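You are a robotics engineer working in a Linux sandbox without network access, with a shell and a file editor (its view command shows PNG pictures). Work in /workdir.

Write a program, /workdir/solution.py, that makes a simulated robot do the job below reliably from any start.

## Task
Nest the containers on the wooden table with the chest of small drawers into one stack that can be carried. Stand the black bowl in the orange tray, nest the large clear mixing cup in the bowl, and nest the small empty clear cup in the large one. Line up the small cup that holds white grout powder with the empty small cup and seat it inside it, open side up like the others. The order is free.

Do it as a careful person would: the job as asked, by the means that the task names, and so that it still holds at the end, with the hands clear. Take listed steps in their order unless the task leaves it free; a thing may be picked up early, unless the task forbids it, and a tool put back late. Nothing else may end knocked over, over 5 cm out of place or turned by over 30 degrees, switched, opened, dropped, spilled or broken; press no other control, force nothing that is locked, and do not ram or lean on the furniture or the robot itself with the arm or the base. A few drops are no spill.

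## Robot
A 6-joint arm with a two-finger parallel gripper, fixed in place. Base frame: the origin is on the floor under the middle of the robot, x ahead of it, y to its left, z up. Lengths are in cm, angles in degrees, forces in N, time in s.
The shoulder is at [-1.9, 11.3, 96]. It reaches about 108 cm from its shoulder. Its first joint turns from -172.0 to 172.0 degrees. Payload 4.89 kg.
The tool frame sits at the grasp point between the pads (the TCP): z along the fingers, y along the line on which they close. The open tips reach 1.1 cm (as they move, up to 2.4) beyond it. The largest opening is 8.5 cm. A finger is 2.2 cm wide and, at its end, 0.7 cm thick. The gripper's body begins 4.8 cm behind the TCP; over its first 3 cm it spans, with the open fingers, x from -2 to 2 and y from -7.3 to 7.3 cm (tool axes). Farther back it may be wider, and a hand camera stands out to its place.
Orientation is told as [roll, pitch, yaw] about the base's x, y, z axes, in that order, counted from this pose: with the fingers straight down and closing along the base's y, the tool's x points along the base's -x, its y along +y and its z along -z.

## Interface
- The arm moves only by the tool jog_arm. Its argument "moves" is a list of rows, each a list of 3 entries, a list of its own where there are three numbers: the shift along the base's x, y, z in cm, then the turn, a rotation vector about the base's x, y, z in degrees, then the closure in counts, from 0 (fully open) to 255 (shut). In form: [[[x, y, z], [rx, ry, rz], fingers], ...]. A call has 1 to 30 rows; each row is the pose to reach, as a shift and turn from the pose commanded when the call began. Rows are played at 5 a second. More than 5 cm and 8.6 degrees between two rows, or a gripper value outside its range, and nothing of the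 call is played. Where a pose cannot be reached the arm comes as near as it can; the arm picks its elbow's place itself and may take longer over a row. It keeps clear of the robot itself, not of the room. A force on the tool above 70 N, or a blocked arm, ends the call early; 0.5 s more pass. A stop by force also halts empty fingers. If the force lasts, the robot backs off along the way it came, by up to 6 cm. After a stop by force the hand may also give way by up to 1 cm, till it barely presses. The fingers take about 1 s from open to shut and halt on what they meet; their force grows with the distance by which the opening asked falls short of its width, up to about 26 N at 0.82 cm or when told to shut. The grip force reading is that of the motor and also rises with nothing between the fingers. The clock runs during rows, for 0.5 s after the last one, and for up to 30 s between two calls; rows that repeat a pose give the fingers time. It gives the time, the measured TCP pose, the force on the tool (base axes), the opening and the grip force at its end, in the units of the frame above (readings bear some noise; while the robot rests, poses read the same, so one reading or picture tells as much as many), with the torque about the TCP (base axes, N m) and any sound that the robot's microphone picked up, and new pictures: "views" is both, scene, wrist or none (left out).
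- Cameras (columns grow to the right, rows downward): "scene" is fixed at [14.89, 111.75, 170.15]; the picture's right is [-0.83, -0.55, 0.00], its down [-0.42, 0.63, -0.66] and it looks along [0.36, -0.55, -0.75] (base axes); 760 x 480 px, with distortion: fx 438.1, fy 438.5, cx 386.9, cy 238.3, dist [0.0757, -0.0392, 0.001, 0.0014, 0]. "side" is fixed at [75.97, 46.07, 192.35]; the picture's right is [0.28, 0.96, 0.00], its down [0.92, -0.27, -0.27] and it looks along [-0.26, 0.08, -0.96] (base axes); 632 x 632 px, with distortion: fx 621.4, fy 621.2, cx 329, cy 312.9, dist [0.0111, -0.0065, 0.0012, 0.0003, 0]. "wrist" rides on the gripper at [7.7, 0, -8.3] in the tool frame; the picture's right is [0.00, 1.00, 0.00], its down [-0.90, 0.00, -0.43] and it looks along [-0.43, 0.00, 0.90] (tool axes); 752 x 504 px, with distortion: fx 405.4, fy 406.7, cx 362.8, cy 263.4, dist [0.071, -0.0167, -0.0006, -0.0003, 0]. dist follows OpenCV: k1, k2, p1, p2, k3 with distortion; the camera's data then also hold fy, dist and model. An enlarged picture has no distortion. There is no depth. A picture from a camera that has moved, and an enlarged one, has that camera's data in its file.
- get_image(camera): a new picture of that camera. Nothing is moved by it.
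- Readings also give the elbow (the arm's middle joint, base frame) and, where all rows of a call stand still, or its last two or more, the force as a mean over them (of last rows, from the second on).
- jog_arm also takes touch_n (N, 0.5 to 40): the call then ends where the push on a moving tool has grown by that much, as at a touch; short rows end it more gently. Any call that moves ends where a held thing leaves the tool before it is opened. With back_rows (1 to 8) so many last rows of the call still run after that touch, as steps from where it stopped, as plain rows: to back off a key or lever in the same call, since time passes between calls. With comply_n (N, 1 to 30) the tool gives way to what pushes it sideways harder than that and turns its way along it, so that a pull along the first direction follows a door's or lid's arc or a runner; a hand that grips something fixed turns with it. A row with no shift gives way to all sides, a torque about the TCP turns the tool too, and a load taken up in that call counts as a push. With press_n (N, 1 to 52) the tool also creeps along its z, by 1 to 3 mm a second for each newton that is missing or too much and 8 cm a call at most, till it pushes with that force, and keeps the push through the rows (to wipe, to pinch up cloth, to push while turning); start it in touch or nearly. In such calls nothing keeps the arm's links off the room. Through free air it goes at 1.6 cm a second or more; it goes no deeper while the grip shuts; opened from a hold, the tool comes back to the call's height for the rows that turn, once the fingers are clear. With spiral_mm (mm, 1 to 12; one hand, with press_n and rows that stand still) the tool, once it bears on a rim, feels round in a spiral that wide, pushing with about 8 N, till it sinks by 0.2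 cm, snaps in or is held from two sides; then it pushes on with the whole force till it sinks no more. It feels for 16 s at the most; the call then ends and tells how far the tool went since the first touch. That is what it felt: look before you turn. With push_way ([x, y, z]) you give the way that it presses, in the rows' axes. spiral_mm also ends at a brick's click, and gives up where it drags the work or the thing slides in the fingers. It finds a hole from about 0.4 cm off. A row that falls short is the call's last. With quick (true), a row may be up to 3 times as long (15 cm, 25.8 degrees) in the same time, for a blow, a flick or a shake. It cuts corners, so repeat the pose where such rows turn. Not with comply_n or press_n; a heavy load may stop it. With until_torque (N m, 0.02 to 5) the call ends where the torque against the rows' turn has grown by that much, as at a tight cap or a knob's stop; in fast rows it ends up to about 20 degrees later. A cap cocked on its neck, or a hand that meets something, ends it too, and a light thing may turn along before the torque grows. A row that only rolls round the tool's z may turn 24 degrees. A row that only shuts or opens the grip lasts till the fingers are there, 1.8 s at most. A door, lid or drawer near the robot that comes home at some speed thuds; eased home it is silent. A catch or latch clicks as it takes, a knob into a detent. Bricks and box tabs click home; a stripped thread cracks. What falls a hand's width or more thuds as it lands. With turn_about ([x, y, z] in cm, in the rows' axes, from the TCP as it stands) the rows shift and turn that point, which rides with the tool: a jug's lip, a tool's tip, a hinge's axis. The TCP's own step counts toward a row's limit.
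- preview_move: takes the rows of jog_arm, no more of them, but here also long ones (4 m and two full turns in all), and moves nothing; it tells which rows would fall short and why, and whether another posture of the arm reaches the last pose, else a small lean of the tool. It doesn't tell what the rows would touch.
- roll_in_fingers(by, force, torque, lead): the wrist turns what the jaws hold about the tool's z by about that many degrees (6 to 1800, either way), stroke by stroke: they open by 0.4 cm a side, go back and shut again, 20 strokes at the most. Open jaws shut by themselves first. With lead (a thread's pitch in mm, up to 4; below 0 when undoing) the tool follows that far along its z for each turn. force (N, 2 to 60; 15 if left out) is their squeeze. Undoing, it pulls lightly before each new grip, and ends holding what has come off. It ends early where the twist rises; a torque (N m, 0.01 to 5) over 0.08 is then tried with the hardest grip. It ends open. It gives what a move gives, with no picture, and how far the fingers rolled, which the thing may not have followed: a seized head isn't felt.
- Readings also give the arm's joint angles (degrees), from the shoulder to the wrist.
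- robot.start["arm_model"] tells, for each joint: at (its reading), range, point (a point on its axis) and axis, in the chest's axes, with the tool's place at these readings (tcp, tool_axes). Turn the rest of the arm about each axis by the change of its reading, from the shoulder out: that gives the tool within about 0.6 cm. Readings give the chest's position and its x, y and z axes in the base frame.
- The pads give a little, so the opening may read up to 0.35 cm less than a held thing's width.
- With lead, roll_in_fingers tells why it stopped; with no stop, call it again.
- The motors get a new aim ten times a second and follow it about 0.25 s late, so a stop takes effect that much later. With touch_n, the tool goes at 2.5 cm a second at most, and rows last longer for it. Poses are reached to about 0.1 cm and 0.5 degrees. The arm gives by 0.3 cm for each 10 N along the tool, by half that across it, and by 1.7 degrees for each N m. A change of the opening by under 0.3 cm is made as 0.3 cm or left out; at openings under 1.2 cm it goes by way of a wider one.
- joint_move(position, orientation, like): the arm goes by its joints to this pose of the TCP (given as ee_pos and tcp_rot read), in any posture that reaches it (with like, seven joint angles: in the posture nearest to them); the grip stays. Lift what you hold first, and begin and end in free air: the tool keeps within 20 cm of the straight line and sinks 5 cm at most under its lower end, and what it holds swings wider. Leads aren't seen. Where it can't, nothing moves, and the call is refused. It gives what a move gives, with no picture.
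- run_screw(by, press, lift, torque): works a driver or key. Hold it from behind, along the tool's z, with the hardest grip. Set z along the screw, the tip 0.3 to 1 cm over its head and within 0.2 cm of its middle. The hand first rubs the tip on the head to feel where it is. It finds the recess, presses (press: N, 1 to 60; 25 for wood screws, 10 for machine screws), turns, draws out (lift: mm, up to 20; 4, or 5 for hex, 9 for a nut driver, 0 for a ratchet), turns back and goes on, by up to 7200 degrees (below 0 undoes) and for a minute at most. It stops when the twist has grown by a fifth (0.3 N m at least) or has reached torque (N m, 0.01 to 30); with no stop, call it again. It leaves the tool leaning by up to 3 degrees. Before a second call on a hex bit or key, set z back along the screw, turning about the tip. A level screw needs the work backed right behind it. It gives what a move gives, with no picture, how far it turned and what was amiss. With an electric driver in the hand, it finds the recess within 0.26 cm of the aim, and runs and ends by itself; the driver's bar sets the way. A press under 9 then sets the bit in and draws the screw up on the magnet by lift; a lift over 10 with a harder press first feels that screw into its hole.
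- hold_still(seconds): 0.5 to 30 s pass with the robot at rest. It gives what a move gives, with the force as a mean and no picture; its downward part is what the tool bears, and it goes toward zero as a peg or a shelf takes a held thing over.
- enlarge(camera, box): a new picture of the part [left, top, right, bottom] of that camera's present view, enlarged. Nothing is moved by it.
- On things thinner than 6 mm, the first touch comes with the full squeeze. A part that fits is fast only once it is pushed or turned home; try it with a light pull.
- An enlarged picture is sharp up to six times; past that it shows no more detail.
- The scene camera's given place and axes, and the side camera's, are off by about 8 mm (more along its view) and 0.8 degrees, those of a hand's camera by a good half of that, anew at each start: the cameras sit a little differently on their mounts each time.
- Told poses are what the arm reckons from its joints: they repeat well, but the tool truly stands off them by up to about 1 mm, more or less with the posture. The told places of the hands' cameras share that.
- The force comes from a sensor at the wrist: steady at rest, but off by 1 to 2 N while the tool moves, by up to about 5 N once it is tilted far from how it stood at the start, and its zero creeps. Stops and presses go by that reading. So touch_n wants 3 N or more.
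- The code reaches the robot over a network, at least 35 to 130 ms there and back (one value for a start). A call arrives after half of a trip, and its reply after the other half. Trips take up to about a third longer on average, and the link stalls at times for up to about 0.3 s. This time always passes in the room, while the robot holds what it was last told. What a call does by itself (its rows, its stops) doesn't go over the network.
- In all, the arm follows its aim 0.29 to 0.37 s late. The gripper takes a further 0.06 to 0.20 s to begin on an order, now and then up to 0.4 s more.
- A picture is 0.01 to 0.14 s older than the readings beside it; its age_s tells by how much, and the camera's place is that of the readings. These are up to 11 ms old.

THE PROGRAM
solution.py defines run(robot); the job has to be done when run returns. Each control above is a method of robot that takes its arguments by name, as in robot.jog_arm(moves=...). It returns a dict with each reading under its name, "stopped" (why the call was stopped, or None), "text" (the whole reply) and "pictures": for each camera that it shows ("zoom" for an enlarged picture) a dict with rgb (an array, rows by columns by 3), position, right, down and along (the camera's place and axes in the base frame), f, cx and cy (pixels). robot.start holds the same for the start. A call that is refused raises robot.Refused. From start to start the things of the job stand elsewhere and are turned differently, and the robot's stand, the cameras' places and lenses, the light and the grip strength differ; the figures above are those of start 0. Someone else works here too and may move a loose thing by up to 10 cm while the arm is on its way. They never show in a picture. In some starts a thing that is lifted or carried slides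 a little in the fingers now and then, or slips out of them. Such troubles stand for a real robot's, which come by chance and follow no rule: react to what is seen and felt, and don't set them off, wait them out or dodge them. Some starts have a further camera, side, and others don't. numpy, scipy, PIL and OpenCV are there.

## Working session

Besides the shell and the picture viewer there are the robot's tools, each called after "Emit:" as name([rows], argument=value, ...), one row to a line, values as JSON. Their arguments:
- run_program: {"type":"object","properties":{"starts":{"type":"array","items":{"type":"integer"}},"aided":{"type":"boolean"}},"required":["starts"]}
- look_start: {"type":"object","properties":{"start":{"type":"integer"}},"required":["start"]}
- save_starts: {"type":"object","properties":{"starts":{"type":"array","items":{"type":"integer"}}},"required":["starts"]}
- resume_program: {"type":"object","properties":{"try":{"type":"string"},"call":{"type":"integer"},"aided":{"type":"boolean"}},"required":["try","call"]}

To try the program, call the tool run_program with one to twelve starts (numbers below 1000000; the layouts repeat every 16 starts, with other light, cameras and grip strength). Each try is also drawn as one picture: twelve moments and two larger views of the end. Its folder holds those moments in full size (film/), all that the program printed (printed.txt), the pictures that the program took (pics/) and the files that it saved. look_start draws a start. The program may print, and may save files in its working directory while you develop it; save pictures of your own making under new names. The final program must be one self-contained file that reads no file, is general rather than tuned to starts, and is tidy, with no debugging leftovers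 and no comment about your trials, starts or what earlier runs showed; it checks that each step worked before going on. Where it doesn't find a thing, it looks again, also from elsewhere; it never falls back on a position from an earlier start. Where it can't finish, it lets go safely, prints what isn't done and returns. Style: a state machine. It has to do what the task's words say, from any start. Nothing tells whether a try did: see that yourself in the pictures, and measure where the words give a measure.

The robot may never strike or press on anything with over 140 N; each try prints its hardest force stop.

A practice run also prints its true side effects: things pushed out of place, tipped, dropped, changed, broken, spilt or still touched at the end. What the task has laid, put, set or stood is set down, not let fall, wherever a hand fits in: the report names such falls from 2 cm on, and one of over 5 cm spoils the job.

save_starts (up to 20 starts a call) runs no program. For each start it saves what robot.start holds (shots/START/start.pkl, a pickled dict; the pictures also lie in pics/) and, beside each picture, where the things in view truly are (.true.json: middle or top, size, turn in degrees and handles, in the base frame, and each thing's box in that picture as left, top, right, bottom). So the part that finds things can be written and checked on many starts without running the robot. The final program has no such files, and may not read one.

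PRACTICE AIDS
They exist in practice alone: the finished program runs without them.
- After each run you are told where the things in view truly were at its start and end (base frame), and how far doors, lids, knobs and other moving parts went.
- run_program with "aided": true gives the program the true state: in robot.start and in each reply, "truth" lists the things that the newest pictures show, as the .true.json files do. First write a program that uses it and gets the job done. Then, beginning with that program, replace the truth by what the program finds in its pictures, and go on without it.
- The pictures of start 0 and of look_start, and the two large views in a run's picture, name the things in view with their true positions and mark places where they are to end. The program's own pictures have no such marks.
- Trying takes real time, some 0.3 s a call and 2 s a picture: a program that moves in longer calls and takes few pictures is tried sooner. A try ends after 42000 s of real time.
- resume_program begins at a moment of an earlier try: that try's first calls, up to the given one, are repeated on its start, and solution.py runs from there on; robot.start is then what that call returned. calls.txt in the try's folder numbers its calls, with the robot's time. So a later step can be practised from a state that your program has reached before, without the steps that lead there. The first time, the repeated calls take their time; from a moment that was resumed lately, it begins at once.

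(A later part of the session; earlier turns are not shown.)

```bash
cd /workdir && cat src/a_head.py src/b_vision.py
```

```text
"""Nest tray, bowl, mixing cup, empty cup and powder cup into one stack.

The hand camera is calibrated from a short sweep over the table. Each container is
then found by its outline, taken, measured in the hand, lowered until it is felt to
land, and checked in new pictures. A container that has been moved or has slipped is
looked for again, and a cup that has fallen over is stood up first.
Lengths are in cm and angles in degrees.
"""
from copy import copy
from dataclasses import dataclass, replace
from enum import Enum, auto
from itertools import combinations, product

import cv2
import numpy as np
from scipy.ndimage import maximum_filter
from scipy.optimize import least_squares
from scipy.signal import fftconvolve
from scipy.spatial.transform import Rotation

UP = np.array([0.0, 0.0, 1.0])

# The arm and its hand.
ARM_BASE = np.array([6.0, 0.0, 96.0])
WRIST_TO_TCP, WRIST_ASIDE, WRIST_STEP = 24.2, 13.4, 10.0
MAX_STRETCH, MAX_LAST_JOINT = 80.3, 172.0
CAMERA_IN_TOOL = np.array([7.7, 0.0, -8.3])
CAMERA_AIM = np.array([-0.43, 0.0, 0.903])
FULL_OPENING = 8.5
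MAX_ROWS = 28

# The containers.
TRAY_SIZE = np.array([16.0, 13.0])
TRAY_HEIGHT = 2.5
TRAY_RADIUS = np.linalg.norm(TRAY_SIZE) / 2
FLOOR_THICKNESS = 0.4
POWDER_HEIGHT, POWDER_RADIUS = 3.5, 3.04
USUAL_TABLE_HEIGHT = 88.0
HANDLE_DEPTH = 3.5

# Share of an outline that edges must follow before a thing counts as seen.
CLEARLY_SEEN, PARTLY_SEEN, BARELY_SEEN = 0.38, 0.25, 0.12
COLOUR_WEIGHT = np.float32([1.0, 2.5, 2.5])

LANE = 11.0  # things are carried this far from the drawers' handles, well in from the table's edge
CLEARINGS = tuple(product((26, 32), (16, 20)))  # distances from the stack and from the handles
CARRY_HEIGHT, FALLEN_LIFT = 3.0, 2.0
HEADROOM = 2.0
TOUCH_FORCE = 4.0
MAX_TROUBLES, MAX_RESCUES = 20, 10

# Rows of places to search from: radius, tilt of the hand, and angles from the tray.
SURVEYS = ((66, 42, (-6, 6, 18, 30, 42)), (60, 52, (-20, -6, 8, 22, 36, 50)), (57, 58, (-12, 6, 24, 42, 58)))


@dataclass(frozen=True)
class Kind:
    """A round container that widens from its foot to its rim."""
    name: str
    rim: float
    base: float
    height: float
    wall: float
    seat: float  # height of its foot over the foot of the container that takes it
    play: float  # how far off that container's axis it may stand
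    gap: float  # how far over its seat it may be let go
    grip_depth: float
    finger_room: float  # how far under its rim the fingertips fit once it is seated
    openings: tuple  # of the fingers: to come over it, to hold it, to let it go

    @property
    def taper(self):
        return (self.rim - self.base) / self.height

    def width(self, height):
        return 2 * (self.base + height * self.taper)

    def middle(self, seen):
        return seen.foot + self.height / 2 * seen.axis


BOWL = Kind("black bowl", 7.47, 5.25, 7.6, 0.2, FLOOR_THICKNESS, 2.5, 0.9, 3.2, 6.0, (2.8, 0, 2.0))
MIXING = Kind("large cup", 5.0, 4.0, 10.0, 0.2, FLOOR_THICKNESS, 1.6, 0.9, 3.6, 6.0, (2.8, 0, 1.8))
EMPTY = Kind("small empty cup", 3.7, 3.0, 8.0, 0.2, FLOOR_THICKNESS, 1.3, 1.7, 2.0, 0.7, (2.8, 0, 1.1))
POWDER = Kind("cup of powder", 3.7, 3.0, 8.0, 0.2, 4.3, 0.7, 1.2, 2.0, 1.8, (8.5, 6.5, 8.5))
ORDER = (BOWL, MIXING, EMPTY, POWDER)


class Trouble(Exception):
    """A step did not go as planned."""


@dataclass(frozen=True)
class Sighting:
    """Where a thing is, and how well the pictures support that (0 to 1)."""
    foot: np.ndarray
    axis: np.ndarray
    support: float
    yaw: float = 0.0

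    @property
    def tilt(self):
        return np.degrees(np.arccos(min(self.axis[2], 1.0)))


def unit(vectors):
    return vectors / np.linalg.norm(vectors, axis=-1, keepdims=True)


def level(angle):
    """The level unit vector at this angle from the base's x."""
    angle = np.radians(angle)
    return np.stack([np.cos(angle), np.sin(angle), np.zeros_like(angle)], axis=-1)


def apart(a, b):
    """Level distance between points."""
    return np.linalg.norm((a - b)[..., :2], axis=-1)


def at_height(point, z):
    return np.array([point[0], point[1], z])


def azimuth(point):
    return np.degrees(np.arctan2(point[1] - ARM_BASE[1], point[0] - ARM_BASE[0]))


def polar(radius, angle, z):
    return at_height(ARM_BASE + radius * level(angle), z)


def tipping(axis):
    """The least turn that takes the upward direction to this axis."""
    hinge = np.cross(UP, axis)
    return Rotation.from_rotvec(hinge / np.sinc(np.arccos(min(axis[2], 1.0)) / np.pi))


def square_grid(middle, reach, cell):
    steps = np.arange(-reach, reach, cell)
    return middle + np.stack([*np.meshgrid(steps, steps), np.zeros((len(steps),) * 2)], axis=-1)


def best_of(sightings):
    return max(sightings, key=lambda seen: seen.support, default=None)


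# ---------------------------------------------------------------------- pictures

def edge_field(lab):
    """Edge directions as doubled-angle complex numbers, of length 1 at clear edges."""
    smooth = cv2.GaussianBlur(lab, (0, 0), 1.0)
    dx, dy = (cv2.Sobel(smooth, cv2.CV_32F, *order, scale=0.125) for order in ((1, 0), (0, 1)))
    energy = (dx * dx + dy * dy).sum(-1)
    return ((dx + 1j * dy) ** 2).sum(-1) / (energy + np.sqrt(energy) + 1e-6)


class View:
    """A picture with its camera, corrected by the mount's error (shift, then turn)."""

    def __init__(self, picture, mount=np.zeros(6)):
        self.rgb = np.ascontiguousarray(picture["rgb"])
        self.focal = np.array([picture["f"], picture.get("fy", picture["f"])])
        self.centre = np.array([picture["cx"], picture["cy"]])
        self.dist = np.array(picture.get("dist", np.zeros(5)), float)
        self.origin, self.axes = mounted(picture, mount)
        lab = cv2.cvtColor(self.rgb.astype(np.float32) / 255, cv2.COLOR_RGB2Lab)
        self.lab = lab * COLOUR_WEIGHT
        field = edge_field(self.lab)
        self.edges = np.dstack([field.real, field.imag, np.ones(field.shape)]).astype(np.float32)

    def softened(self, pixels):
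        """The same view with its edges spread out, for a coarse search."""
        view = copy(self)
        view.edges = cv2.GaussianBlur(self.edges, (0, 0), pixels)
        return view

    def project(self, points):
        local = (points - self.origin) @ self.axes
        depth = np.maximum(local[..., 2], 1e-3)
        x, y = (np.clip(local[..., i] / depth, -1.4, 1.4) for i in (0, 1))
        k1, k2, p1, p2, k3 = self.dist
        r2 = x * x + y * y
        gain = 1 + r2 * (k1 + r2 * (k2 + r2 * k3))
        u = x * gain + 2 * p1 * x * y + p2 * (r2 + 2 * x * x)
        v = y * gain + 2 * p2 * x * y + p1 * (r2 + 2 * y * y)
        return np.stack([u, v], axis=-1) * self.focal + self.centre

    def rays(self, pixels):
        """Directions through pixels, in the camera's own axes."""
        plain = (np.reshape(pixels, (-1, 1, 2)) - self.centre) / self.focal
        plain = cv2.undistortPoints(plain, np.eye(3), self.dist).reshape(-1, 2)
        return np.column_stack([plain, np.ones(len(plain))])

    def on_plane(self, pixels, z):
        rays = self.rays(pixels) @ self.axes.T
        return self.origin + rays * (z - self.origin[2]) / np.minimum(rays[:, 2:], -1e-3)

    @staticmethod
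    def sample(image, pixels, outside=0.0):
        return cv2.remap(image, pixels.astype(np.float32), None, cv2.INTER_LINEAR,
                         borderValue=(outside,) * 3)

    def shows(self, points, margin=25):
        pixels, size = self.project(points), np.array(self.rgb.shape[1::-1])
        return np.all((pixels > margin) & (pixels < size - margin), axis=-1)

    def lightness(self, points):
        return np.median(self.sample(self.lab, self.project(points))[..., 0])

    def edges_on(self, grid):
        """The edge field of the picture as laid onto a level grid of points."""
        with np.errstate(invalid="ignore"):
            return np.nan_to_num(edge_field(self.sample(self.lab, self.project(grid), np.nan)))

    def support(self, points, tangents):
        """How well edges follow each candidate outline (candidates by points by 3)."""
        pixels = self.project(points)
        du, dv = np.moveaxis(unit(self.project(points + 0.01 * tangents) - pixels + 1e-9), -1, 0)
        cos, sin, inside = np.moveaxis(self.sample(self.edges, pixels), -1, 0)
        agreement = -(cos * (du * du - dv * dv) + sin * 2 * du * dv)
        return agreement.mean(-1) / np.maximum(inside.mean(-1), 0.6)


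def mounted(picture, mount):
    """The camera's true place and axes, given the error of its mount."""
    axes = Rotation.from_matrix(np.column_stack([picture[k] for k in ("right", "down", "along")]))
    return (picture["position"] + axes.apply(mount[:3]),
            (axes * Rotation.from_rotvec(mount[3:], degrees=True)).as_matrix())


def calibrate_mount(pictures):
    """The hand camera's mount error and points of the room, from matched features."""
    sift = cv2.SIFT_create(nfeatures=2500, contrastThreshold=0.01)
    features = []
    for picture in pictures:
        view = View(picture)
        keys, codes = sift.detectAndCompute(cv2.cvtColor(view.rgb, cv2.COLOR_RGB2GRAY), None)
        features.append((view.rays(np.array([key.pt for key in keys]) - 0.25), codes))
    pairs = []
    for i, j in combinations(range(len(pictures)), 2):
        matches = cv2.BFMatcher().knnMatch(features[i][1], features[j][1], k=2)
        good = [best for best, second in matches if best.distance < 0.72 * second.distance]
        a = features[i][0][[match.queryIdx for match in good]]
        b = features[j][0][[match.trainIdx for match in good]]
        moved = np.linalg.norm(a - b, axis=1) > 0.01  # the fingers ride with the camera
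        pairs.append((i, j, a[moved], b[moved]))

    def intersect(mount):
        cameras = [mounted(picture, mount) for picture in pictures]
        misses, points = [], []
        for i, j, a, b in pairs:
            (origin, axes_a), (other, axes_b) = cameras[i], cameras[j]
            a, b, baseline = a @ axes_a.T, b @ axes_b.T, other - origin
            across_a, across_b = np.cross(baseline, a), np.cross(baseline, b)
            spread = np.hstack([across_a @ axes_b[:, :2], across_b @ axes_a[:, :2]])
            misses.append((across_a * b).sum(1) / np.linalg.norm(spread, axis=1))
            normal = np.cross(a, b)
            reach = (across_b * normal).sum(1) / (normal * normal).sum(1)
            points.append(origin + a * reach[:, None])
        return np.concatenate(misses) * pictures[0]["f"], np.vstack(points)

    mount = np.zeros(6)
    for scale in (3.0, 1.0, 0.5):
        mount = least_squares(lambda m: np.r_[intersect(m)[0], m], mount,
                              loss="cauchy", f_scale=scale).x
    misses, points = intersect(mount)
    return mount, points[np.abs(misses) < 0.7]


def table_height(points, near):
    """The height at which the points around a place on the table cover the widest area."""
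    points = points[(apart(points, near) < 65) & (np.abs(points[:, 2] - near[2]) < 12)]
    if len(points) < 20:
        raise Trouble("the table is not to be seen")
    layers = [points[np.abs(points[:, 2] - z) < 0.4] for z in points[:, 2]]
    widest = max(layers, key=lambda layer: len(np.unique(layer[:, :2] // 4, axis=0)))
    return float(np.median(widest[:, 2]))


def chest_front(points, near):
    """A point and the normal of the upright plane that most points behind a place lie in."""
    points = points[(apart(points, near) < 55) & (np.abs(points[:, 2] - near[2] - 20) < 18)]
    depths, planes = np.arange(5, 45, 0.25), []
    for inward in level(azimuth(near) + np.arange(-60.0, 60)):
        counts = (np.abs((points - near) @ inward - depths[:, None]) < 0.5).sum(1)
        planes.append((counts.max(), near + depths[counts.argmax()] * inward, -inward))
    count, point, normal = max(planes, key=lambda plane: plane[0])
    if count < 25:
        raise Trouble("the chest of drawers is not to be seen")
    return point, normal


# ---------------------------------------------------------------------- outlines

def ring(centres, axes, radius, count):
    first = unit(np.cross([0.0, 1.0, 0.0], axes))[:, None]
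    second = np.cross(axes[:, None], first)
    angles = np.linspace(0, 2 * np.pi, count, endpoint=False)[:, None]
    cos, sin = np.cos(angles), np.sin(angles)
    return centres[:, None] + radius * (cos * first + sin * second), cos * second - sin * first


def container_outline(kind, feet, axes, nested):
    """Points and tangents of the circles that show of a container, for many poses."""
    circles = [(kind.height, kind.rim, 72), (kind.height, kind.rim - kind.wall, 36)]
    if kind is POWDER:
        circles.append((POWDER_HEIGHT, POWDER_RADIUS, 48))
    elif not nested:
        circles.append((FLOOR_THICKNESS, kind.base - (0.13 if kind is BOWL else 0.28), 24))
        if kind is not BOWL:
            circles.append((0.0, kind.base, 24))
    parts = [ring(feet + height * axes, axes, radius, count) for height, radius, count in circles]
    return [np.concatenate(part, axis=1) for part in zip(*parts)]


def lying_poses(kind, places, headings):
    """Feet and axes of cups on their sides, over places on the table and open to the headings."""
    slope = np.arctan(kind.taper)
    run = np.cos(slope) * level(headings)
    return places + np.cos(slope) * kind.base * UP - kind.height / 2 * run, run + np.sin(slope) * UP


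def lying_outline(kind, feet, axes, view, count):
    """Points and tangents of a lying cup's rim, of its foot, and of its two flanks in a view."""
    parts = [ring(feet + kind.height * axes, axes, kind.rim - kind.wall / 4, 3 * count),
             ring(feet, axes, kind.base, 2 * count)]
    along = ((view.origin - feet) * axes).sum(1, keepdims=True)
    across = view.origin - feet - along * axes
    cos = np.clip((kind.base + kind.taper * along) / np.linalg.norm(across, axis=1, keepdims=True), -1, 1)
    heights = kind.height * np.linspace(0.05, 0.95, count)[:, None]
    for sin in (-np.sqrt(1 - cos ** 2), np.sqrt(1 - cos ** 2)):
        outward = cos * unit(across) + sin * np.cross(axes, unit(across))
        flank = (axes + kind.taper * outward)[:, None]
        parts.append(((feet + kind.base * outward)[:, None] + heights * flank, flank + 0 * heights))
    return [np.concatenate(part, axis=1) for part in zip(*parts)]


def tray_outline(feet, yaws):
    steps = np.linspace(-0.45, 0.45, 24)[:, None]
    length, width = level(yaws)[:, None], level(yaws + 90)[:, None]
    top = feet[:, None] + TRAY_HEIGHT * UP
    points, tangents = [], []
    for along, across, (span, gap) in ((length, width, TRAY_SIZE), (width, length, TRAY_SIZE[::-1])):
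        for side in (-0.5, 0.5):
            points.append(top + steps * span * along + side * gap * across)
            tangents.append(along + 0 * steps)
    return np.concatenate(points, axis=1), np.concatenate(tangents, axis=1)


def best_fit(views, outline, spread, rounds=9, count=300):
    """The offsets, of about the given spread, whose outline the edges support best."""
    random = np.random.default_rng(0)
    spread = np.array(spread, float)
    mean, shape = np.zeros(len(spread)), np.eye(len(spread))
    for _ in range(rounds):
        trials = random.multivariate_normal(mean, shape, count)
        trials[0] = mean
        support = np.mean([view.support(*outline(trials * spread, view)) for view in views], axis=0)
        elite = trials[np.argsort(0.004 * (trials ** 2).sum(1) - support)[:count // 10]]
        mean, shape = elite.mean(0), 0.9 * np.cov(elite.T) + 0.1 * shape
    return mean * spread, float(support[0])


def fit_upright(views, kind, foot, shift, rise=0.0, nested=False):
    """Refine the place of an upright container, known to about this shift and rise."""
    def outline(offsets, _):
        return container_outline(kind, foot + offsets, np.tile(UP, (len(offsets), 1)), nested)

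    offsets, support = best_fit(views, outline, [shift, shift, rise])
    return Sighting(foot + offsets, UP, support)


def fit_held(view, kind, guess, hand, slide, swing):
    """Refine the pose of a held container, which can slide along the pads and swing in them."""
    closing = hand.axes[:, 1]
    rim = guess.foot + kind.height * guess.axis
    pivot = rim + closing * ((hand.place - rim) @ closing)

    def poses(offsets):
        turns = Rotation.from_rotvec(offsets[:, 3:] @ np.eye(3)[:2], degrees=True)
        feet = pivot + offsets[:, :3] @ hand.axes.T + turns.apply(guess.foot - pivot)
        return feet, turns.apply(guess.axis)

    def outline(offsets, _):
        return container_outline(kind, *poses(offsets), nested=False)

    offsets, support = best_fit([view], outline, [slide, 0.08 + slide / 5, slide, swing, swing], rounds=14)
    feet, axes = poses(offsets[None])
    return Sighting(feet[0], axes[0], support)


def fit_lying(views, kind, place, heading):
    """Refine the pose of a cup that lies over a place on the table."""
    def poses(offsets):
        return lying_poses(kind, place + offsets[:, :2] @ np.eye(3)[:2], heading + offsets[:, 2])

    def outline(offsets, view):
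        return lying_outline(kind, *poses(offsets), view, 20)

    offsets, support = best_fit(views, outline, [0.5, 0.5, 7])
    feet, axes = poses(offsets[None])
    return Sighting(feet[0], axes[0], support, heading + offsets[2])


def fit_tray(views, guess, shift):
    def outline(offsets, _):
        return tray_outline(guess.foot + offsets[:, :2] @ np.eye(3)[:2], guess.yaw + offsets[:, 2])

    offsets, support = best_fit(views, outline, [shift, shift, 5 * shift])
    return Sighting(guess.foot + [*offsets[:2], 0], UP, support, guess.yaw + offsets[2])


def rim_candidates(views, kind, foot, reach, count, cell=0.12):
    """Feet of upright containers whose rims get the most votes around a place."""
    grid = square_grid(foot, reach + kind.rim, cell)
    field = sum(view.edges_on(grid + kind.height * UP) for view in views)
    half = int(kind.rim / cell) + 4
    spokes = cell * (np.arange(-half, half + 1) + 1j * np.arange(-half, half + 1)[:, None])
    band = np.exp(-0.5 * ((np.abs(spokes) - kind.rim + kind.wall / 4) / 0.1) ** 2)
    votes = fftconvolve(field, band * np.exp(-2j * np.angle(spokes)), "same").real
    peaks = (votes == maximum_filter(votes, int(2 / cell))) & (apart(grid, foot) < reach)
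    return grid[peaks][np.argsort(-votes[peaks])[:count]]


def orange_patches(view, z):
    """Sightings of orange patches of the tray's size, taken to stand at height z."""
    red, green, blue = np.moveaxis(cv2.GaussianBlur(view.rgb, (0, 0), 1).astype(float), -1, 0)
    mask = (red > 40) & (red > 1.7 * green) & (red > 1.9 * blue) & (green - blue < 0.5 * (red - green))
    contours, _ = cv2.findContours(mask.astype(np.uint8), cv2.RETR_EXTERNAL, cv2.CHAIN_APPROX_NONE)
    patches = []
    for contour in contours:
        if cv2.contourArea(contour) < 150:
            continue
        border = view.on_plane(contour, z + TRAY_HEIGHT)[:, :2].astype(np.float32)
        middle, size, yaw = cv2.minAreaRect(border)
        miss = np.abs(np.sort(size)[::-1] / TRAY_SIZE - 1).max()
        fill = cv2.contourArea(border) / max(size[0] * size[1], 1)
        foot = np.array([*middle, z])
        if miss < 0.4 and fill > 0.6 and apart(foot, ARM_BASE) < 125:
            patches.append(Sighting(foot, UP, fill - miss, yaw + 90 * (size[0] < size[1])))
    return patches


def looks_like(views, kind, seen):
    """Only the bowl is dark inside, and only the cup of powder shows a light disc."""
    middle = (seen.foot + POWDER_HEIGHT * UP)[None]
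    inner, outer = (np.mean([view.lightness(ring(middle, UP[None], radius, 36)[0]) for view in views])
                    for radius in (POWDER_RADIUS - 0.5, POWDER_RADIUS + 0.5))
    dark, filled = inner < 25, inner > outer + 10
    return dark == (kind is BOWL) and (kind is MIXING or filled == (kind is POWDER))


def find_standing(views, kind, near, reach):
    """The best sighting of a container that stands on the table around a place."""
    found = []
    for foot in rim_candidates(views, kind, near, reach, 4 + len(views) * 2):
        seeing = [view for view in views if view.shows(foot + kind.height * UP)]
        if seeing:
            seen = fit_upright(seeing, kind, foot, 0.25)
            if seen.support > CLEARLY_SEEN and looks_like(seeing, kind, seen):
                found.append(seen)
    return best_of(found)


def find_lying(views, kind, near, reach, obstacles):
    """The best sighting of a cup that lies on its side on the table around a place."""
    grid, headings = square_grid(near, reach, 1.0), np.arange(0.0, 360, 15)
    free = np.all([apart(grid, other.top) > other.radius for other in obstacles], axis=0)
    free &= sum(view.shows(grid + kind.base * UP).astype(int) for view in views) > 1
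    if not free.any():
        return None
    votes = np.zeros(headings.shape + free.shape)
    for view in views:
        soft = view.softened(160 / np.linalg.norm(view.origin - near))
        for layer, heading in zip(votes, headings):
            poses = lying_poses(kind, grid[free], np.full(free.sum(), heading))
            layer[free] += np.maximum(soft.support(*lying_outline(kind, *poses, view, 6)), 0)
    peaks = np.argwhere((votes == maximum_filter(votes, 3, mode="wrap")) & free)
    found = []
    for layer, row, column in peaks[np.argsort(-votes[tuple(peaks.T)])[:16]]:
        seeing = [view for view in views if view.shows(grid[row, column] + kind.base * UP)]
        found.append(fit_lying(seeing, kind, grid[row, column], headings[layer]))
    return best_of([seen for seen in found if seen.support > CLEARLY_SEEN + 0.04])


def find_nested(views, kind, seat, reach):
    """The best sighting of a container whose foot is near this seat in the stack."""
    seen = best_of([fit_upright(views, kind, foot, 0.2, 0.25, nested=True)
                    for foot in rim_candidates(views, kind, seat, reach, 3)])
    if seen and seen.support > 0.5 and abs(seen.foot[2] - seat[2]) < 0.6:
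        return seen
    return None
```

```bash
cd /workdir && cat src/c_arm.py
```

```text
# ---------------------------------------------------------------------- the arm

def tip_reach(opening):
    """How far the fingertips reach beyond the TCP."""
    return 2.4 - 1.3 * (opening / FULL_OPENING) ** 2


def hand_axes(heading, tilt, lean=0.0, spin=0.0):
    """Fingers down and tilted along the heading, the camera on their outer side."""
    turn = Rotation.from_euler("ZXY", [heading, -lean, -tilt], degrees=True)
    return (turn * Rotation.from_euler("z", spin, degrees=True)).as_matrix() @ np.diag([1, -1, -1])


@dataclass(frozen=True)
class Pose:
    """The tool's place, and its axes as columns."""
    place: np.ndarray
    axes: np.ndarray

    def shifted(self, by):
        return Pose(self.place + by, self.axes)

    def backed(self, distance):
        return self.shifted(-distance * self.axes[:, 2])

    def to_base(self, seen):
        return replace(seen, foot=self.place + self.axes @ seen.foot, axis=self.axes @ seen.axis)

    def to_tool(self, seen):
        return replace(seen, foot=(seen.foot - self.place) @ self.axes, axis=seen.axis @ self.axes)

    def way_to(self, other):
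        """The shift and the rotation vector that lead to another pose."""
        turn = Rotation.from_matrix(other.axes @ self.axes.T)
        return other.place - self.place, turn.as_rotvec(degrees=True)

    def towards(self, other, share, pivot=np.zeros(3)):
        """The pose part of the way to another; the pivot (tool frame) goes in a straight line."""
        turn = Rotation.from_rotvec(share * self.way_to(other)[1], degrees=True)
        axes = turn.as_matrix() @ self.axes
        start, end = (pose.place + pose.axes @ pivot for pose in (self, other))
        return Pose(start + share * (end - start) - axes @ pivot, axes)

    @property
    def heading(self):
        return np.degrees(np.arctan2(self.axes[0, 1], -self.axes[1, 1]))

    @property
    def along_pads(self):
        """The steepest way up that stays in the plane of the pads."""
        closing = self.axes[:, 1]
        return unit(UP - closing[2] * closing)

    @property
    def reachable(self):
        x, _, z = self.axes.T
        wrist = self.place - WRIST_TO_TCP * z
        out = level(azimuth(wrist) - np.degrees(np.arcsin(WRIST_ASIDE / apart(wrist, ARM_BASE))))
        fifth = unit(np.cross(z, np.cross(UP, out)))
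        end = wrist - WRIST_STEP * fifth - ARM_BASE
        last_joint = 180 - np.degrees(np.arctan2(x @ np.cross(fifth, z), x @ fifth))
        return np.hypot(end @ out, end[2]) < MAX_STRETCH and last_joint < MAX_LAST_JOINT


def viewing_pose(point, distance, least_tilt):
    """The steepest reachable pose from which the hand camera looks at a point."""
    for tilt in range(least_tilt, 76, 3):
        axes = hand_axes(azimuth(point) + 3, tilt)
        pose = Pose(point - axes @ (CAMERA_IN_TOOL + distance * CAMERA_AIM), axes)
        if pose.reachable:
            return pose
    raise Trouble("the place to look at is out of reach")


class Arm:
    """Straight moves, the fingers and the hand camera."""

    def __init__(self, robot):
        self.robot = robot
        self.reply = robot.start
        self.closure = 0
        self.mount = np.zeros(6)

    @property
    def pose(self):
        turn = Rotation.from_euler("xyz", self.reply["tcp_rot"], degrees=True)
        return Pose(np.array(self.reply["ee_pos"]), turn.as_matrix() @ np.diag([-1, 1, -1]))

    @property
    def opening(self):
        return self.reply["grip_width"]

    @property
    def gripping(self):
        """Whether something keeps the fingers from closing as far as asked."""
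        return self.opening > FULL_OPENING * (1 - self.closure / 255) + 0.15

    def play(self, poses, **options):
        rows = [[part.tolist() for part in self.pose.way_to(pose)] + [self.closure] for pose in poses]
        try:
            self.reply = self.robot.jog_arm(moves=rows, views="none", **options)
        except self.robot.Refused as refusal:
            raise Trouble(f"a move was refused ({refusal})")

    def move(self, goal, stride=4.0, pivot=np.zeros(3)):
        """Go straight to a pose, easing in and out, at most a stride for each row."""
        start = self.pose
        shift, turn = start.way_to(goal)
        count = int(1.5 * max(np.linalg.norm(shift) / stride, np.linalg.norm(turn) / 8)) + 1
        if count > MAX_ROWS:
            self.move(start.towards(goal, 0.5, pivot), stride, pivot)
            self.move(goal, stride, pivot)
            return
        times = np.minimum(np.arange(1, count + 3) / count, 1)
        self.play([start.towards(goal, time * time * (3 - 2 * time), pivot) for time in times])
        if self.reply["stopped"]:
            raise Trouble(f"a move was stopped ({self.reply['stopped']})")
        shift, turn = self.pose.way_to(goal)
        if np.linalg.norm(shift) > 0.8 or np.linalg.norm(turn) > 3:
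            raise Trouble("the arm fell short of a pose")

    def shift(self, by, stride):
        self.move(self.pose.shifted(by), stride)

    def feel(self, by, stride):
        """Shift slowly; tells whether something stopped the hand on the way."""
        count = min(int(np.linalg.norm(by) / stride) + 1, MAX_ROWS)
        self.play([self.pose.shifted(by * (row + 1) / count) for row in range(count)], touch_n=TOUCH_FORCE)
        return bool(self.reply["stopped"])

    def ease_to(self, goal):
        """Go slowly to a pose along a way that should be free."""
        if self.feel(goal.place - self.pose.place, stride=0.5):
            raise Trouble("the hand met something on its way")
        self.move(goal)

    def set_opening(self, opening):
        self.closure = round(255 * (1 - opening / FULL_OPENING))
        self.play([self.pose] * 4)

    def picture(self, camera="wrist"):
        return self.robot.get_image(camera=camera)["pictures"][camera]

    def view(self):
        return View(self.picture(), self.mount)


# ---------------------------------------------------------------------- grips

@dataclass(frozen=True)
class Obstacle:
    """An upright cylinder on the table."""
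    top: np.ndarray
    radius: float

    def clearance(self, points):
        return np.maximum(apart(points, self.top) - self.radius, points[:, 2] - self.top[2]).min()


@dataclass(frozen=True)
class Boundary:
    """A plane, of which the hand must keep to the side that its normal points to."""
    point: np.ndarray
    normal: np.ndarray

    def clearance(self, points):
        return ((points - self.point) @ self.normal).min()


def hand_room(poses, opening, obstacles):
    """The least distance that fingers, body, wrist and camera keep in these poses."""
    pad = opening / 2
    tips = tip_reach(opening)
    corners = [(1.1, pad + 0.7, tips), (1.5, pad + 2.0, -1.0), (2.0, pad + 3.0, -3.0), (2.0, 7.3, -5.5),
               (4.0, 4.5, -9.0), (4.0, 4.0, -13.0), (4.0, 4.0, -18.0), (5.0, 5.0, -24.0)]
    points = [(a * x, b * y, z) for x, y, z in corners for a in (-1, 1) for b in (-1, 0, 1)]
    points = np.array(points + [CAMERA_IN_TOOL + [2, side, 1] for side in (-4, 0, 4)])
    points = np.vstack([pose.place + points @ pose.axes.T for pose in poses])
    return min(obstacle.clearance(points) for obstacle in obstacles)


def grip_pose(kind, foot, side, swing, tilt, spin=0):
    """The pose that pinches the wall on the left (1) or right (-1), or spans the rim (0)."""
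    heading = azimuth(foot) + swing
    axes = hand_axes(heading, tilt, side * np.degrees(np.arctan(kind.taper)), spin)
    above, below = 0.45 * kind.grip_depth, 0.55 * kind.grip_depth
    radius = kind.rim - kind.wall - above * kind.taper
    middle = foot + side * radius * level(heading + 90) + (kind.height - above) * UP
    tips = tip_reach(0 if side else 2 * kind.rim)
    return Pose(middle + axes[:, 2] * (below / np.cos(np.radians(tilt)) - tips), axes)


@dataclass(frozen=True)
class Grip:
    """How a container is held, and how the hand is swung to take it and to place it."""
    side: int
    tilt: float
    swing: float
    final_swing: float


def choose_grip(kind, foot, stops, highest, obstacles):
    """The steepest grip that reaches the stops on its way and keeps clear of the rest."""
    swings = (3, -3, 15, 30)

    def reaches(foot, side, swing, tilt):
        return all(grip_pose(kind, at_height(foot, z), side, swing, tilt).reachable for z in (foot[2], highest))

    options = []
    for side, swing, tilt in product((0,) if kind is POWDER else (1, -1), swings, range(30, 52, 2)):
        finals = [final for final in swings if all(reaches(stop, side, final, tilt) for stop in stops)]
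        if finals and reaches(foot, side, swing, tilt):
            room = hand_room([grip_pose(kind, foot, side, swing, tilt)], kind.openings[0], obstacles)
            cost = tilt + 0.1 * abs(swing) + 6 * (side < 0) + 20 * max(1.5 - room, 0)
            options.append((cost, Grip(side, tilt, swing, finals[0])))
    if not options:
        raise Trouble(f"no grip on the {kind.name} is within reach")
    return min(options, key=lambda option: option[0])[1]


@dataclass(frozen=True)
class Rescue:
    """How a fallen cup is taken, and then brought to a better pose."""
    approach: tuple  # the hand's poses: over the cup, just clear of it, and in the grip
    way: tuple  # its poses with the cup, the last one on the table again
    openings: tuple
    outcome: Sighting


def laid_over(pose, seen, clear):
    """The approach to a grip on the standing cup, carried over to the cup as it lies."""
    turn = tipping(seen.axis).as_matrix()
    grip = Pose(seen.foot + turn @ (pose.place - seen.foot), turn @ pose.axes)
    return grip.backed(clear).shifted(7 * UP), grip.backed(clear), grip


def way_out(kind, seen, grip, place):
    """The poses that lift a lying cup a little and bring it over a place."""
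    lifted = grip.shifted(FALLEN_LIFT * UP)
    return lifted, lifted.shifted(at_height(place - kind.middle(seen), 0))


def ways_to_stand_up(kind, seen, places):
    """Pinch the wall at the mouth, bring the cup into the open and turn it upright there."""
    for side, around, tilt, spin in product((1, -1), range(0, 360, 10), (35, 42, 50), (0, 180)):
        clear = (kind.grip_depth + 2) / np.cos(np.radians(tilt))
        approach = laid_over(grip_pose(kind, seen.foot, side, around, tilt, spin), seen, clear)
        grip = approach[-1]
        if grip.axes[2, 2] > -0.3 or not grip.reachable:
            continue
        for place, swing in product(places, (-50, -20, 15, 50)):
            upright = grip_pose(kind, place, side, swing, tilt, spin)
            way = *way_out(kind, seen, grip, place), upright.shifted(CARRY_HEIGHT * UP), upright
            cost = tilt + 0.1 * np.linalg.norm(grip.way_to(upright)[1]) + 20 * grip.axes[2, 2]
            yield cost, Rescue(approach, way, kind.openings, Sighting(place, UP, 0.0))


def ways_to_turn_round(kind, seen, places):
    """Span the cup near its foot, and lay it in the open with its mouth toward the robot."""
    heights = [height for height in (1.3, kind.height / 2) if kind.width(height) < FULL_OPENING - 0.2]
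    for height, roll, tilt, spin in product(heights, range(-36, 37, 9), (85, 100, 115, 130), (0, 180)):
        width = kind.width(height)
        wide = min(width + 1.0, FULL_OPENING)
        span = Pose(seen.foot + (height - 1.1) * UP, hand_axes(seen.yaw + roll, tilt, spin=spin))
        approach = laid_over(span.backed(tip_reach(width) - 0.6), seen, kind.base + 2.5)
        if not approach[-1].reachable:
            continue
        for place, aside in product(places, range(-60, 61, 15)):
            lifted, moved = way_out(kind, seen, approach[-1], place)
            heading = azimuth(place) + 180 + aside
            turn = Rotation.from_euler("z", heading - seen.yaw, degrees=True).as_matrix()
            turned = Pose(place + turn @ (moved.place - place), turn @ moved.axes)
            way = lifted, moved, turned, turned.shifted(-FALLEN_LIFT * UP)
            cost = 100 - 2 * height + 0.5 * (abs(roll) + abs(tilt - 100) + abs(aside))
            outcome = Sighting(*lying_poses(kind, place, heading), 0.0, heading)
            yield cost, Rescue(approach, way, (wide, width - 0.8, wide), outcome)


def choose_rescue(kind, seen, hand, places, obstacles):
    """The easiest of the ways to take a fallen cup that is within reach and has room."""
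    def passing(stops, pivot):
        return [start.towards(end, share, pivot) for start, end in zip(stops, stops[1:])
                for share in np.linspace(0, 1, 9)]

    body = container_outline(kind, seen.foot[None], seen.axis[None], nested=False)[0][0]
    candidates = [*ways_to_stand_up(kind, seen, places), *ways_to_turn_round(kind, seen, places)]
    best, least = None, np.inf
    for cost, plan in sorted(candidates, key=lambda candidate: candidate[0]):
        stops, opening = (*plan.approach, *plan.way, plan.way[-1].shifted(12 * UP)), plan.openings[0]
        if cost >= least or hand_room(stops, opening, obstacles) < 0 or not all(p.reachable for p in stops):
            continue
        grip = plan.approach[-1]
        empty = passing((hand, *plan.approach), np.zeros(3))
        laden = passing((grip, *plan.way), kind.middle(grip.to_tool(seen)))
        swept = np.vstack([pose.place + (body - grip.place) @ grip.axes @ pose.axes.T for pose in laden])
        room = hand_room(empty + laden, opening, obstacles)
        cost += 20 * max(1.5 - room, 0)
        if (room > 0 and cost < least and all(pose.reachable for pose in empty + laden)
                and all(other.clearance(swept) > min(other.clearance(body) - 0.5, 0.5) for other in obstacles)):
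            best, least = plan, cost
    if not best:
        raise Trouble(f"no grip on the fallen {kind.name} is within reach")
    return best
```

```bash
cd /workdir && cat src/d_job.py
```

```text
# ---------------------------------------------------------------------- the job

class State(Enum):
    CALIBRATE = auto()
    SURVEY = auto()
    CHECK_STACK = auto()
    LOCATE = auto()
    GRASP = auto()
    CARRY = auto()
    ALIGN = auto()
    LOWER = auto()
    RELEASE = auto()
    GRASP_FALLEN = auto()
    MOVE_FALLEN = auto()
    RECOVER = auto()
    RETREAT = auto()
    END = auto()


class Job:
    """The state machine: each state is a method that returns the next state."""

    def __init__(self, robot):
        self.arm = Arm(robot)
        self.cameras = [name for name in ("side", "scene") if name in robot.start["pictures"]]
        self.table = USUAL_TABLE_HEIGHT
        self.drawers = None  # boundary in front of their handles
        self.tray = None
        self.stack = []  # sightings of the nested containers, from the bowl up
        self.released = 0  # how many containers may be in the stack
        self.standing = {}  # sightings of the containers on the table
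        self.fallen = None  # sighting of the next container, if it lies on its side
        self.rescue = None
        self.grip = None
        self.held = None  # sighting of the held container, in the tool's frame
        self.rest = None  # a free place on the table for the held container
        self.misses = 0
        self.searches = 0
        self.rescues = 0
        self.troubles = 0

    def run(self):
        state = State.CALIBRATE
        while state is not State.END:
            try:
                state = getattr(self, state.name.lower())()
            except Trouble as trouble:
                print(f"{state.name.lower()}: {trouble}")
                self.troubles += 1
                if state is State.RETREAT or self.troubles > MAX_TROUBLES + 2:
                    break
                state = State.RECOVER
        self.report()

    def report(self):
        hosts = ["orange tray"] + [kind.name for kind in ORDER]
        for kind, host in list(zip(ORDER, hosts))[len(self.stack):]:
            print(f"Not done: the {kind.name} is not in the {host}.")
        if len(self.stack) == len(ORDER):
            print("Done: all containers are nested in one stack.")

    # What is known.

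    @property
    def kind(self):
        """The container whose turn it is."""
        return ORDER[len(self.stack)]

    @property
    def host(self):
        """The sighting of the thing that takes the next container."""
        return self.stack[-1] if self.stack else self.tray

    @property
    def seat(self):
        """Where the next container's foot belongs."""
        seat = self.host.foot + self.kind.seat * UP
        if self.kind is EMPTY and self.grip:
            # The outer finger needs room between this cup and the large one.
            seat = seat + 0.65 * level(azimuth(seat) + self.grip.final_swing - 70 * self.grip.side)
        return seat

    @property
    def over_stack(self):
        """The height at which a foot passes over the stack."""
        tops = [seen.foot[2] + kind.height for kind, seen in zip(ORDER, self.stack)]
        return max(tops, default=self.table + TRAY_HEIGHT) + HEADROOM

    @property
    def obstacles(self):
        """The tray, what is in it, and the containers that wait for their turn."""
        waiting = [(kind, seen) for kind, seen in self.standing.items() if kind is not self.kind]
        return [Obstacle(self.tray.foot + TRAY_HEIGHT * UP, TRAY_RADIUS)] + [
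            Obstacle(seen.foot + kind.height * UP, kind.rim) for kind, seen in [*zip(ORDER, self.stack), *waiting]]

    def beside_stack(self, toward, distance, lane):
        """The place this far along the table from the stack, and this far from the handles."""
        along = np.cross(UP, self.drawers.normal)
        place = self.tray.foot + np.copysign(distance, (toward - self.tray.foot) @ along) * along
        return place + (lane - self.drawers.clearance(place)) * self.drawers.normal

    def from_tray(self, angle):
        """The azimuth that lies by this angle from the tray toward the robot's front."""
        tray = azimuth(self.tray.foot)
        return tray - np.copysign(1, tray) * angle

    # Looking.

    def look_at(self, foot, oblique=False):
        point = at_height(foot, self.table + 9) - 1.5 * level(azimuth(foot))
        self.arm.closure = 0
        self.arm.move(viewing_pose(point, 28, 59) if oblique else viewing_pose(point, 24, 32))
        return self.arm.view()

    def tray_from_afar(self):
        """The tray as the fixed cameras show it, to within a few centimetres."""
        return best_of([patch for name in self.cameras
                        for patch in orange_patches(View(self.arm.picture(name)), self.table)])

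    def sweep(self, stations):
        """Pictures from stations given by their angle from the tray, radius, height and tilt."""
        pictures = []
        self.arm.closure = 0
        for angle, radius, height, tilt in stations:
            angle = self.from_tray(angle)
            self.arm.move(Pose(polar(radius, angle, self.table + height), hand_axes(angle + 3, tilt)))
            pictures.append(self.arm.picture())
        return pictures

    def find_containers(self, views, near):
        for kind in ORDER[len(self.stack):]:
            seen = find_standing(views, kind, near, 55)
            if seen:
                self.standing[kind] = seen

    def measure_tray(self):
        guess = self.tray
        for oblique in (False, True):
            view = self.look_at(guess.foot, oblique)
            patch = best_of(orange_patches(view, self.table)) or guess
            seen = fit_tray([view], patch, 0.4)
            if seen.support > 2 * CLEARLY_SEEN:
                return seen
            guess = self.tray_from_afar() or patch
        raise Trouble("the tray is not to be seen")

    def measure_held(self):
        """Measure how the container sits in the fingers; returns the picture for more."""
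        self.require_hold()
        kind, view, hand = self.kind, self.arm.view(), self.arm.pose
        guess = hand.to_base(self.held)
        seen = fit_held(view, kind, guess, hand, 0.12, 1.2)
        slides = (0.0,) if seen.support > CLEARLY_SEEN else np.arange(0.0, kind.grip_depth, 0.8)
        slid = best_of([fit_held(view, kind, replace(guess, foot=guess.foot - slide * UP), hand, 0.5, 5.0)
                        for slide in slides])
        if slid.support > seen.support + 0.04:
            seen = slid
        if seen.support < PARTLY_SEEN:
            raise Trouble(f"the {kind.name} is not to be seen in the fingers")
        self.held = hand.to_tool(seen)
        if self.held_depth < kind.grip_depth / 2 or seen.tilt > 10:
            raise Trouble(f"the {kind.name} has slid in the fingers")
        return view

    def require_host(self, view):
        """See that the stack still stands where it was measured."""
        if not self.stack:
            seen, known = fit_tray([view], self.tray, 0.3), self.tray
        else:
            known = self.stack[0]
            seen = fit_upright([view], BOWL, known.foot, 0.3)
        if seen.support < BARELY_SEEN or apart(seen.foot, known.foot) > 0.8:
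            raise Trouble("the stack has moved")

    # Holding.

    @property
    def holding(self):
        return self.held is not None and self.arm.gripping

    @property
    def openings(self):
        return (self.rescue or self.kind).openings

    def require_hold(self):
        if not self.holding:
            raise Trouble(f"the {self.kind.name} is not in the fingers")

    @property
    def held_foot(self):
        return self.arm.pose.to_base(self.held).foot

    @property
    def held_depth(self):
        """How far the fingertips reach below the held container's rim."""
        tips = np.array([0, 0, tip_reach(self.arm.opening)])
        return self.kind.height - (tips - self.held.foot) @ self.held.axis

    def take_hold(self, seen):
        self.arm.set_opening(self.openings[1])
        self.held, self.rest = self.arm.pose.to_tool(seen), seen.foot
        self.require_hold()

    def bring_to(self, foot, swing=None):
        """Move the held container's foot to a place, standing it upright on the way."""
        pose = self.arm.pose
        axes = tipping(pose.to_base(self.held).axis).inv().as_matrix() @ pose.axes
        if swing is not None:
            turn = azimuth(foot) + swing - Pose(foot, axes).heading
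            axes = Rotation.from_euler("z", turn, degrees=True).as_matrix() @ axes
        self.arm.move(Pose(foot - axes @ self.held.foot, axes), stride=2.5)
        self.require_hold()

    def height_for(self, start, end):
        """The height of the held container's foot that clears all between two places."""
        way = np.linspace(start, end, 30)
        tops = [obstacle.top[2] + HEADROOM for obstacle in self.obstacles
                if apart(way, obstacle.top).min() < obstacle.radius + self.kind.rim + 1]
        return max(tops + [self.table + CARRY_HEIGHT])

    def staging_place(self, start):
        """A free place in the lane, short of the stack; or the start, if that is near enough."""
        distance = TRAY_RADIUS + self.kind.rim + 10
        place = self.beside_stack(start, distance, LANE)
        crowded = any(apart(place, other.top) < other.radius + self.kind.rim + 4 for other in self.obstacles)
        return at_height(start if crowded or apart(start, self.tray.foot) < distance else place, self.table)

    def set_down(self):
        """Bring the held container to its free place, and lower it until it is felt to land."""
        foot = self.held_foot
        if apart(foot, self.rest) > 2:
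            self.arm.shift(max(self.height_for(foot, self.rest) + 1 - foot[2], 0) * UP, stride=1.5)
            self.arm.shift(at_height(self.rest - foot, 0), stride=2.5)
        self.arm.feel((self.table - 1.5 - self.held_foot[2]) * UP, stride=0.3)

    def let_go(self):
        self.arm.set_opening(self.openings[2])
        self.held = None
        self.withdraw()

    def withdraw(self):
        """Draw the fingers out along the wall until they are over the rims around them."""
        pose, depth, rescue = self.arm.pose, self.kind.grip_depth + 3, self.rescue
        self.grip = self.rescue = None
        self.arm.move(pose.backed(1.4 * depth) if self.fallen else pose.shifted(depth * pose.along_pads), 1.0)
        if rescue:
            self.arm.shift(max(self.table + 17 - self.arm.pose.place[2], 0) * UP, stride=2.5)

    # The states.

    def calibrate(self):
        """Turn the hand toward the table, and learn the camera's mount and the table's place."""
        arm = self.arm
        angle = azimuth(arm.pose.place)
        arm.move(Pose(polar(60, angle, 125), arm.pose.axes))
        arm.move(Pose(polar(60, angle, 125), hand_axes(angle + 90, 0)))
        self.tray = self.tray_from_afar()
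        if not self.tray:
            aside = angle - np.copysign(30, angle - 30)
            arm.move(Pose(polar(60, aside, 125), hand_axes(aside + 90, 0)))
            raise Trouble("the fixed cameras do not show the tray")
        facing = self.from_tray(20)
        angle = (angle + facing) / 2
        arm.move(Pose(polar(62, angle, 124), hand_axes(angle + 90, 0)))
        pictures = []
        for radius, angle, tilt, spin in ((66, facing, 25, 120), (68, facing + 10, 28, 60)):
            arm.move(Pose(polar(radius, angle, 122), hand_axes(angle, tilt, spin=spin)))
            pictures.append(arm.picture())
        row = self.sweep([(0, 60, 34, 55), (20, 56, 34, 58), (42, 60, 34, 55), (24, 72, 30, 38)])
        arm.mount, points = calibrate_mount(pictures + row)
        self.table = table_height(points, self.tray.foot)
        self.tray = replace(self.tray, foot=at_height(self.tray.foot, self.table))
        front, outward = chest_front(points, self.tray.foot)
        self.find_containers([View(picture, arm.mount) for picture in row], polar(80, facing, self.table))
        self.tray = self.measure_tray()
        self.drawers = Boundary(front + HANDLE_DEPTH * outward, outward)
        return State.LOCATE

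    def survey(self):
        """Look for the missing container along the table, from other places each time."""
        radius, tilt, angles = SURVEYS[self.searches]
        pictures = self.sweep([(angle, radius, 32, tilt) for angle in angles])
        views = [View(picture, self.arm.mount) for picture in pictures]
        middle = polar(80, self.from_tray(np.mean(angles)), self.table)
        self.find_containers(views, middle)
        if self.kind in self.standing:
            return State.LOCATE
        if self.kind in (MIXING, EMPTY):
            self.fallen = find_lying(views, self.kind, middle, 45, self.obstacles)
            if self.fallen:
                return State.GRASP_FALLEN
        print(f"survey: the {self.kind.name} is not to be seen on the table")
        self.searches += 1
        return State.CHECK_STACK if self.searches < len(SURVEYS) else State.RETREAT

    def check_stack(self):
        """See from two sides which containers sit properly in the tray and in each other."""
        self.stack = []
        if self.released:
            views = [self.look_at(self.tray.foot, oblique) for oblique in (True, False)]
            bowl = find_nested(views, BOWL, self.tray.foot + BOWL.seat * UP, 14)
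            if bowl:
                tray = fit_tray(views[:1], replace(self.tray, foot=at_height(bowl.foot, self.table)), 0.8)
                if tray.support > PARTLY_SEEN and apart(tray.foot, bowl.foot) < BOWL.play:
                    self.tray, self.stack = tray, [bowl]
            while 0 < len(self.stack) < self.released:
                seen = find_nested(views, self.kind, self.seat, self.kind.play)
                if self.kind is EMPTY and self.released == len(ORDER):
                    # The cup of powder hides the cup in which it sits.
                    top = find_nested(views, POWDER, self.seat + POWDER.seat * UP, EMPTY.play)
                    seen = replace(top, foot=top.foot - POWDER.seat * UP) if top else seen
                if not seen:
                    break
                self.stack.append(seen)
        for kind in ORDER[:len(self.stack)]:
            self.standing.pop(kind, None)
        if not self.stack:
            self.tray = self.measure_tray()
        return State.RETREAT if len(self.stack) == len(ORDER) else State.LOCATE

    def locate(self):
        """Measure the next container from close by, following it if it has been moved."""
        known = self.standing.pop(self.kind, None)
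        seen = known and find_standing([self.look_at(known.foot)], self.kind, known.foot, 16)
        if not seen:
            return State.SURVEY
        self.standing[self.kind] = seen
        return State.GRASP if apart(seen.foot, known.foot) < 4 else State.LOCATE

    def grasp(self):
        """Bring the fingers down over the rim, looking again on the way, and shut them."""
        kind, arm = self.kind, self.arm
        seen = self.standing[kind]
        grip = choose_grip(kind, seen.foot, (self.staging_place(seen.foot), self.seat),
                           self.over_stack + 1, self.obstacles + [self.drawers])

        def look_again():
            now = fit_upright([arm.view()], kind, seen.foot, 0.25)
            if now.support < PARTLY_SEEN or apart(now.foot, seen.foot) > 0.5:
                raise Trouble(f"the {kind.name} has moved")
            return now

        arm.set_opening(kind.openings[0])
        pose = grip_pose(kind, seen.foot, grip.side, grip.swing, grip.tilt)
        arm.move(pose.shifted((kind.grip_depth + 2.5) * pose.along_pads))
        seen = look_again()
        self.grip = grip
        arm.ease_to(grip_pose(kind, seen.foot, grip.side, grip.swing, grip.tilt))
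        seen = look_again()
        self.take_hold(seen)
        self.misses = self.searches = 0
        return State.CARRY

    def carry(self):
        """Carry the container low over the table, and raise it only near the stack."""
        start, stage = self.held_foot, self.staging_place(self.held_foot)
        low, high = self.height_for(start, stage), self.height_for(stage, self.seat)
        self.arm.shift((low - start[2]) * UP, stride=1.5)
        self.measure_held()
        self.bring_to(at_height(stage, low), self.grip.final_swing)
        self.rest = stage
        self.measure_held()
        self.bring_to(at_height(stage, high))
        self.measure_held()
        return State.ALIGN

    def align(self):
        """Hold the container upright right over its seat."""
        over = at_height(self.seat, self.over_stack)
        self.bring_to(over, self.grip.final_swing)
        self.require_host(self.measure_held())
        for _ in range(2):
            self.bring_to(over)
        return State.LOWER

    def lower(self):
        """Lower the container to its seat, and see that nothing else has stopped it."""
        kind, landed = self.kind, False
        # Where the fingers would wedge in the large cup, it stops just short of the seat.
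        lowest = np.clip(self.held_depth - kind.finger_room, -1.8, kind.gap - 0.2)
        for height, stride in ((max(lowest, 0) + 1.2, 0.2 if kind is POWDER else 0.4), (lowest, 0.15)):
            landed = landed or self.arm.feel((self.seat[2] + height - self.held_foot[2]) * UP, stride)
        self.require_hold()
        if (landed or lowest > -1) and self.held_foot[2] - self.seat[2] < kind.gap:
            return State.RELEASE
        self.misses += 1
        self.arm.shift((self.over_stack - self.held_foot[2]) * UP, stride=1.0)
        if self.misses > 3:
            raise Trouble(f"the {kind.name} does not reach its seat")
        self.measure_held()
        return State.ALIGN

    def release(self):
        self.released = len(self.stack) + 1
        self.let_go()
        return State.CHECK_STACK

    def grasp_fallen(self):
        """Measure the cup that lies on its side, and take it in the easiest way."""
        kind, arm = self.kind, self.arm
        self.rescues += 1
        if self.rescues > MAX_RESCUES:
            return State.RETREAT
        place = at_height(kind.middle(self.fallen), self.table)
        views = [self.look_at(place, oblique) for oblique in (True, False)]
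        seen = find_lying(views, kind, place, 12, self.obstacles)
        if not seen:
            raise Trouble(f"the fallen {kind.name} is no longer where it was")
        front = polar(80, self.from_tray(30), self.table)
        clearings = [self.beside_stack(front, distance, lane) for distance, lane in CLEARINGS]
        # The handles are thin bars, and a fingertip may reach a little way in between them.
        drawers = replace(self.drawers, point=self.drawers.point - 0.7 * self.drawers.normal)
        plan = choose_rescue(kind, seen, arm.pose, clearings, self.obstacles + [drawers, Boundary(place, UP)])
        over, clear, grip = plan.approach
        arm.set_opening(plan.openings[0])
        arm.move(over)
        self.rescue = plan
        arm.ease_to(clear)
        now = fit_lying([arm.view()], kind, at_height(kind.middle(seen), self.table), seen.yaw)
        if now.support < PARTLY_SEEN or apart(kind.middle(now), kind.middle(seen)) > 0.8:
            raise Trouble(f"the fallen {kind.name} has moved")
        arm.ease_to(grip)
        self.take_hold(seen)
        return State.MOVE_FALLEN

    def move_fallen(self):
        """Lift the fallen cup, and set it down upright or at least lying more handily."""
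        outcome = self.rescue.outcome
        for pose in self.rescue.way[:-1]:
            self.arm.move(pose, stride=2.5, pivot=self.kind.middle(self.held))
            self.require_hold()
        self.rest = outcome.foot
        self.set_down()
        if outcome.tilt > 0:
            self.fallen = outcome
        else:
            self.fallen, self.standing[self.kind] = None, outcome
        self.let_go()
        return State.GRASP_FALLEN if self.fallen else State.LOCATE

    def recover(self):
        """Set down what is held, free the hand, and begin the step again or give up."""
        if self.holding:
            self.set_down()
        if self.held:
            self.standing[self.kind] = Sighting(at_height(self.held_foot, self.table), UP, 0.0)
            self.released = len(self.stack) + 1
            self.let_go()
        elif self.grip or self.rescue:
            self.withdraw()
        self.fallen = None
        if self.troubles > MAX_TROUBLES:
            return State.RETREAT
        return State.CHECK_STACK if self.drawers else State.CALIBRATE

    def retreat(self):
        """Take the hand up and back from the table."""
        angle = azimuth(self.arm.pose.place)
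        self.arm.move(Pose(polar(62, angle, self.table + 34), self.arm.pose.axes))
        return State.END


def run(robot):
    Job(robot).run()
```

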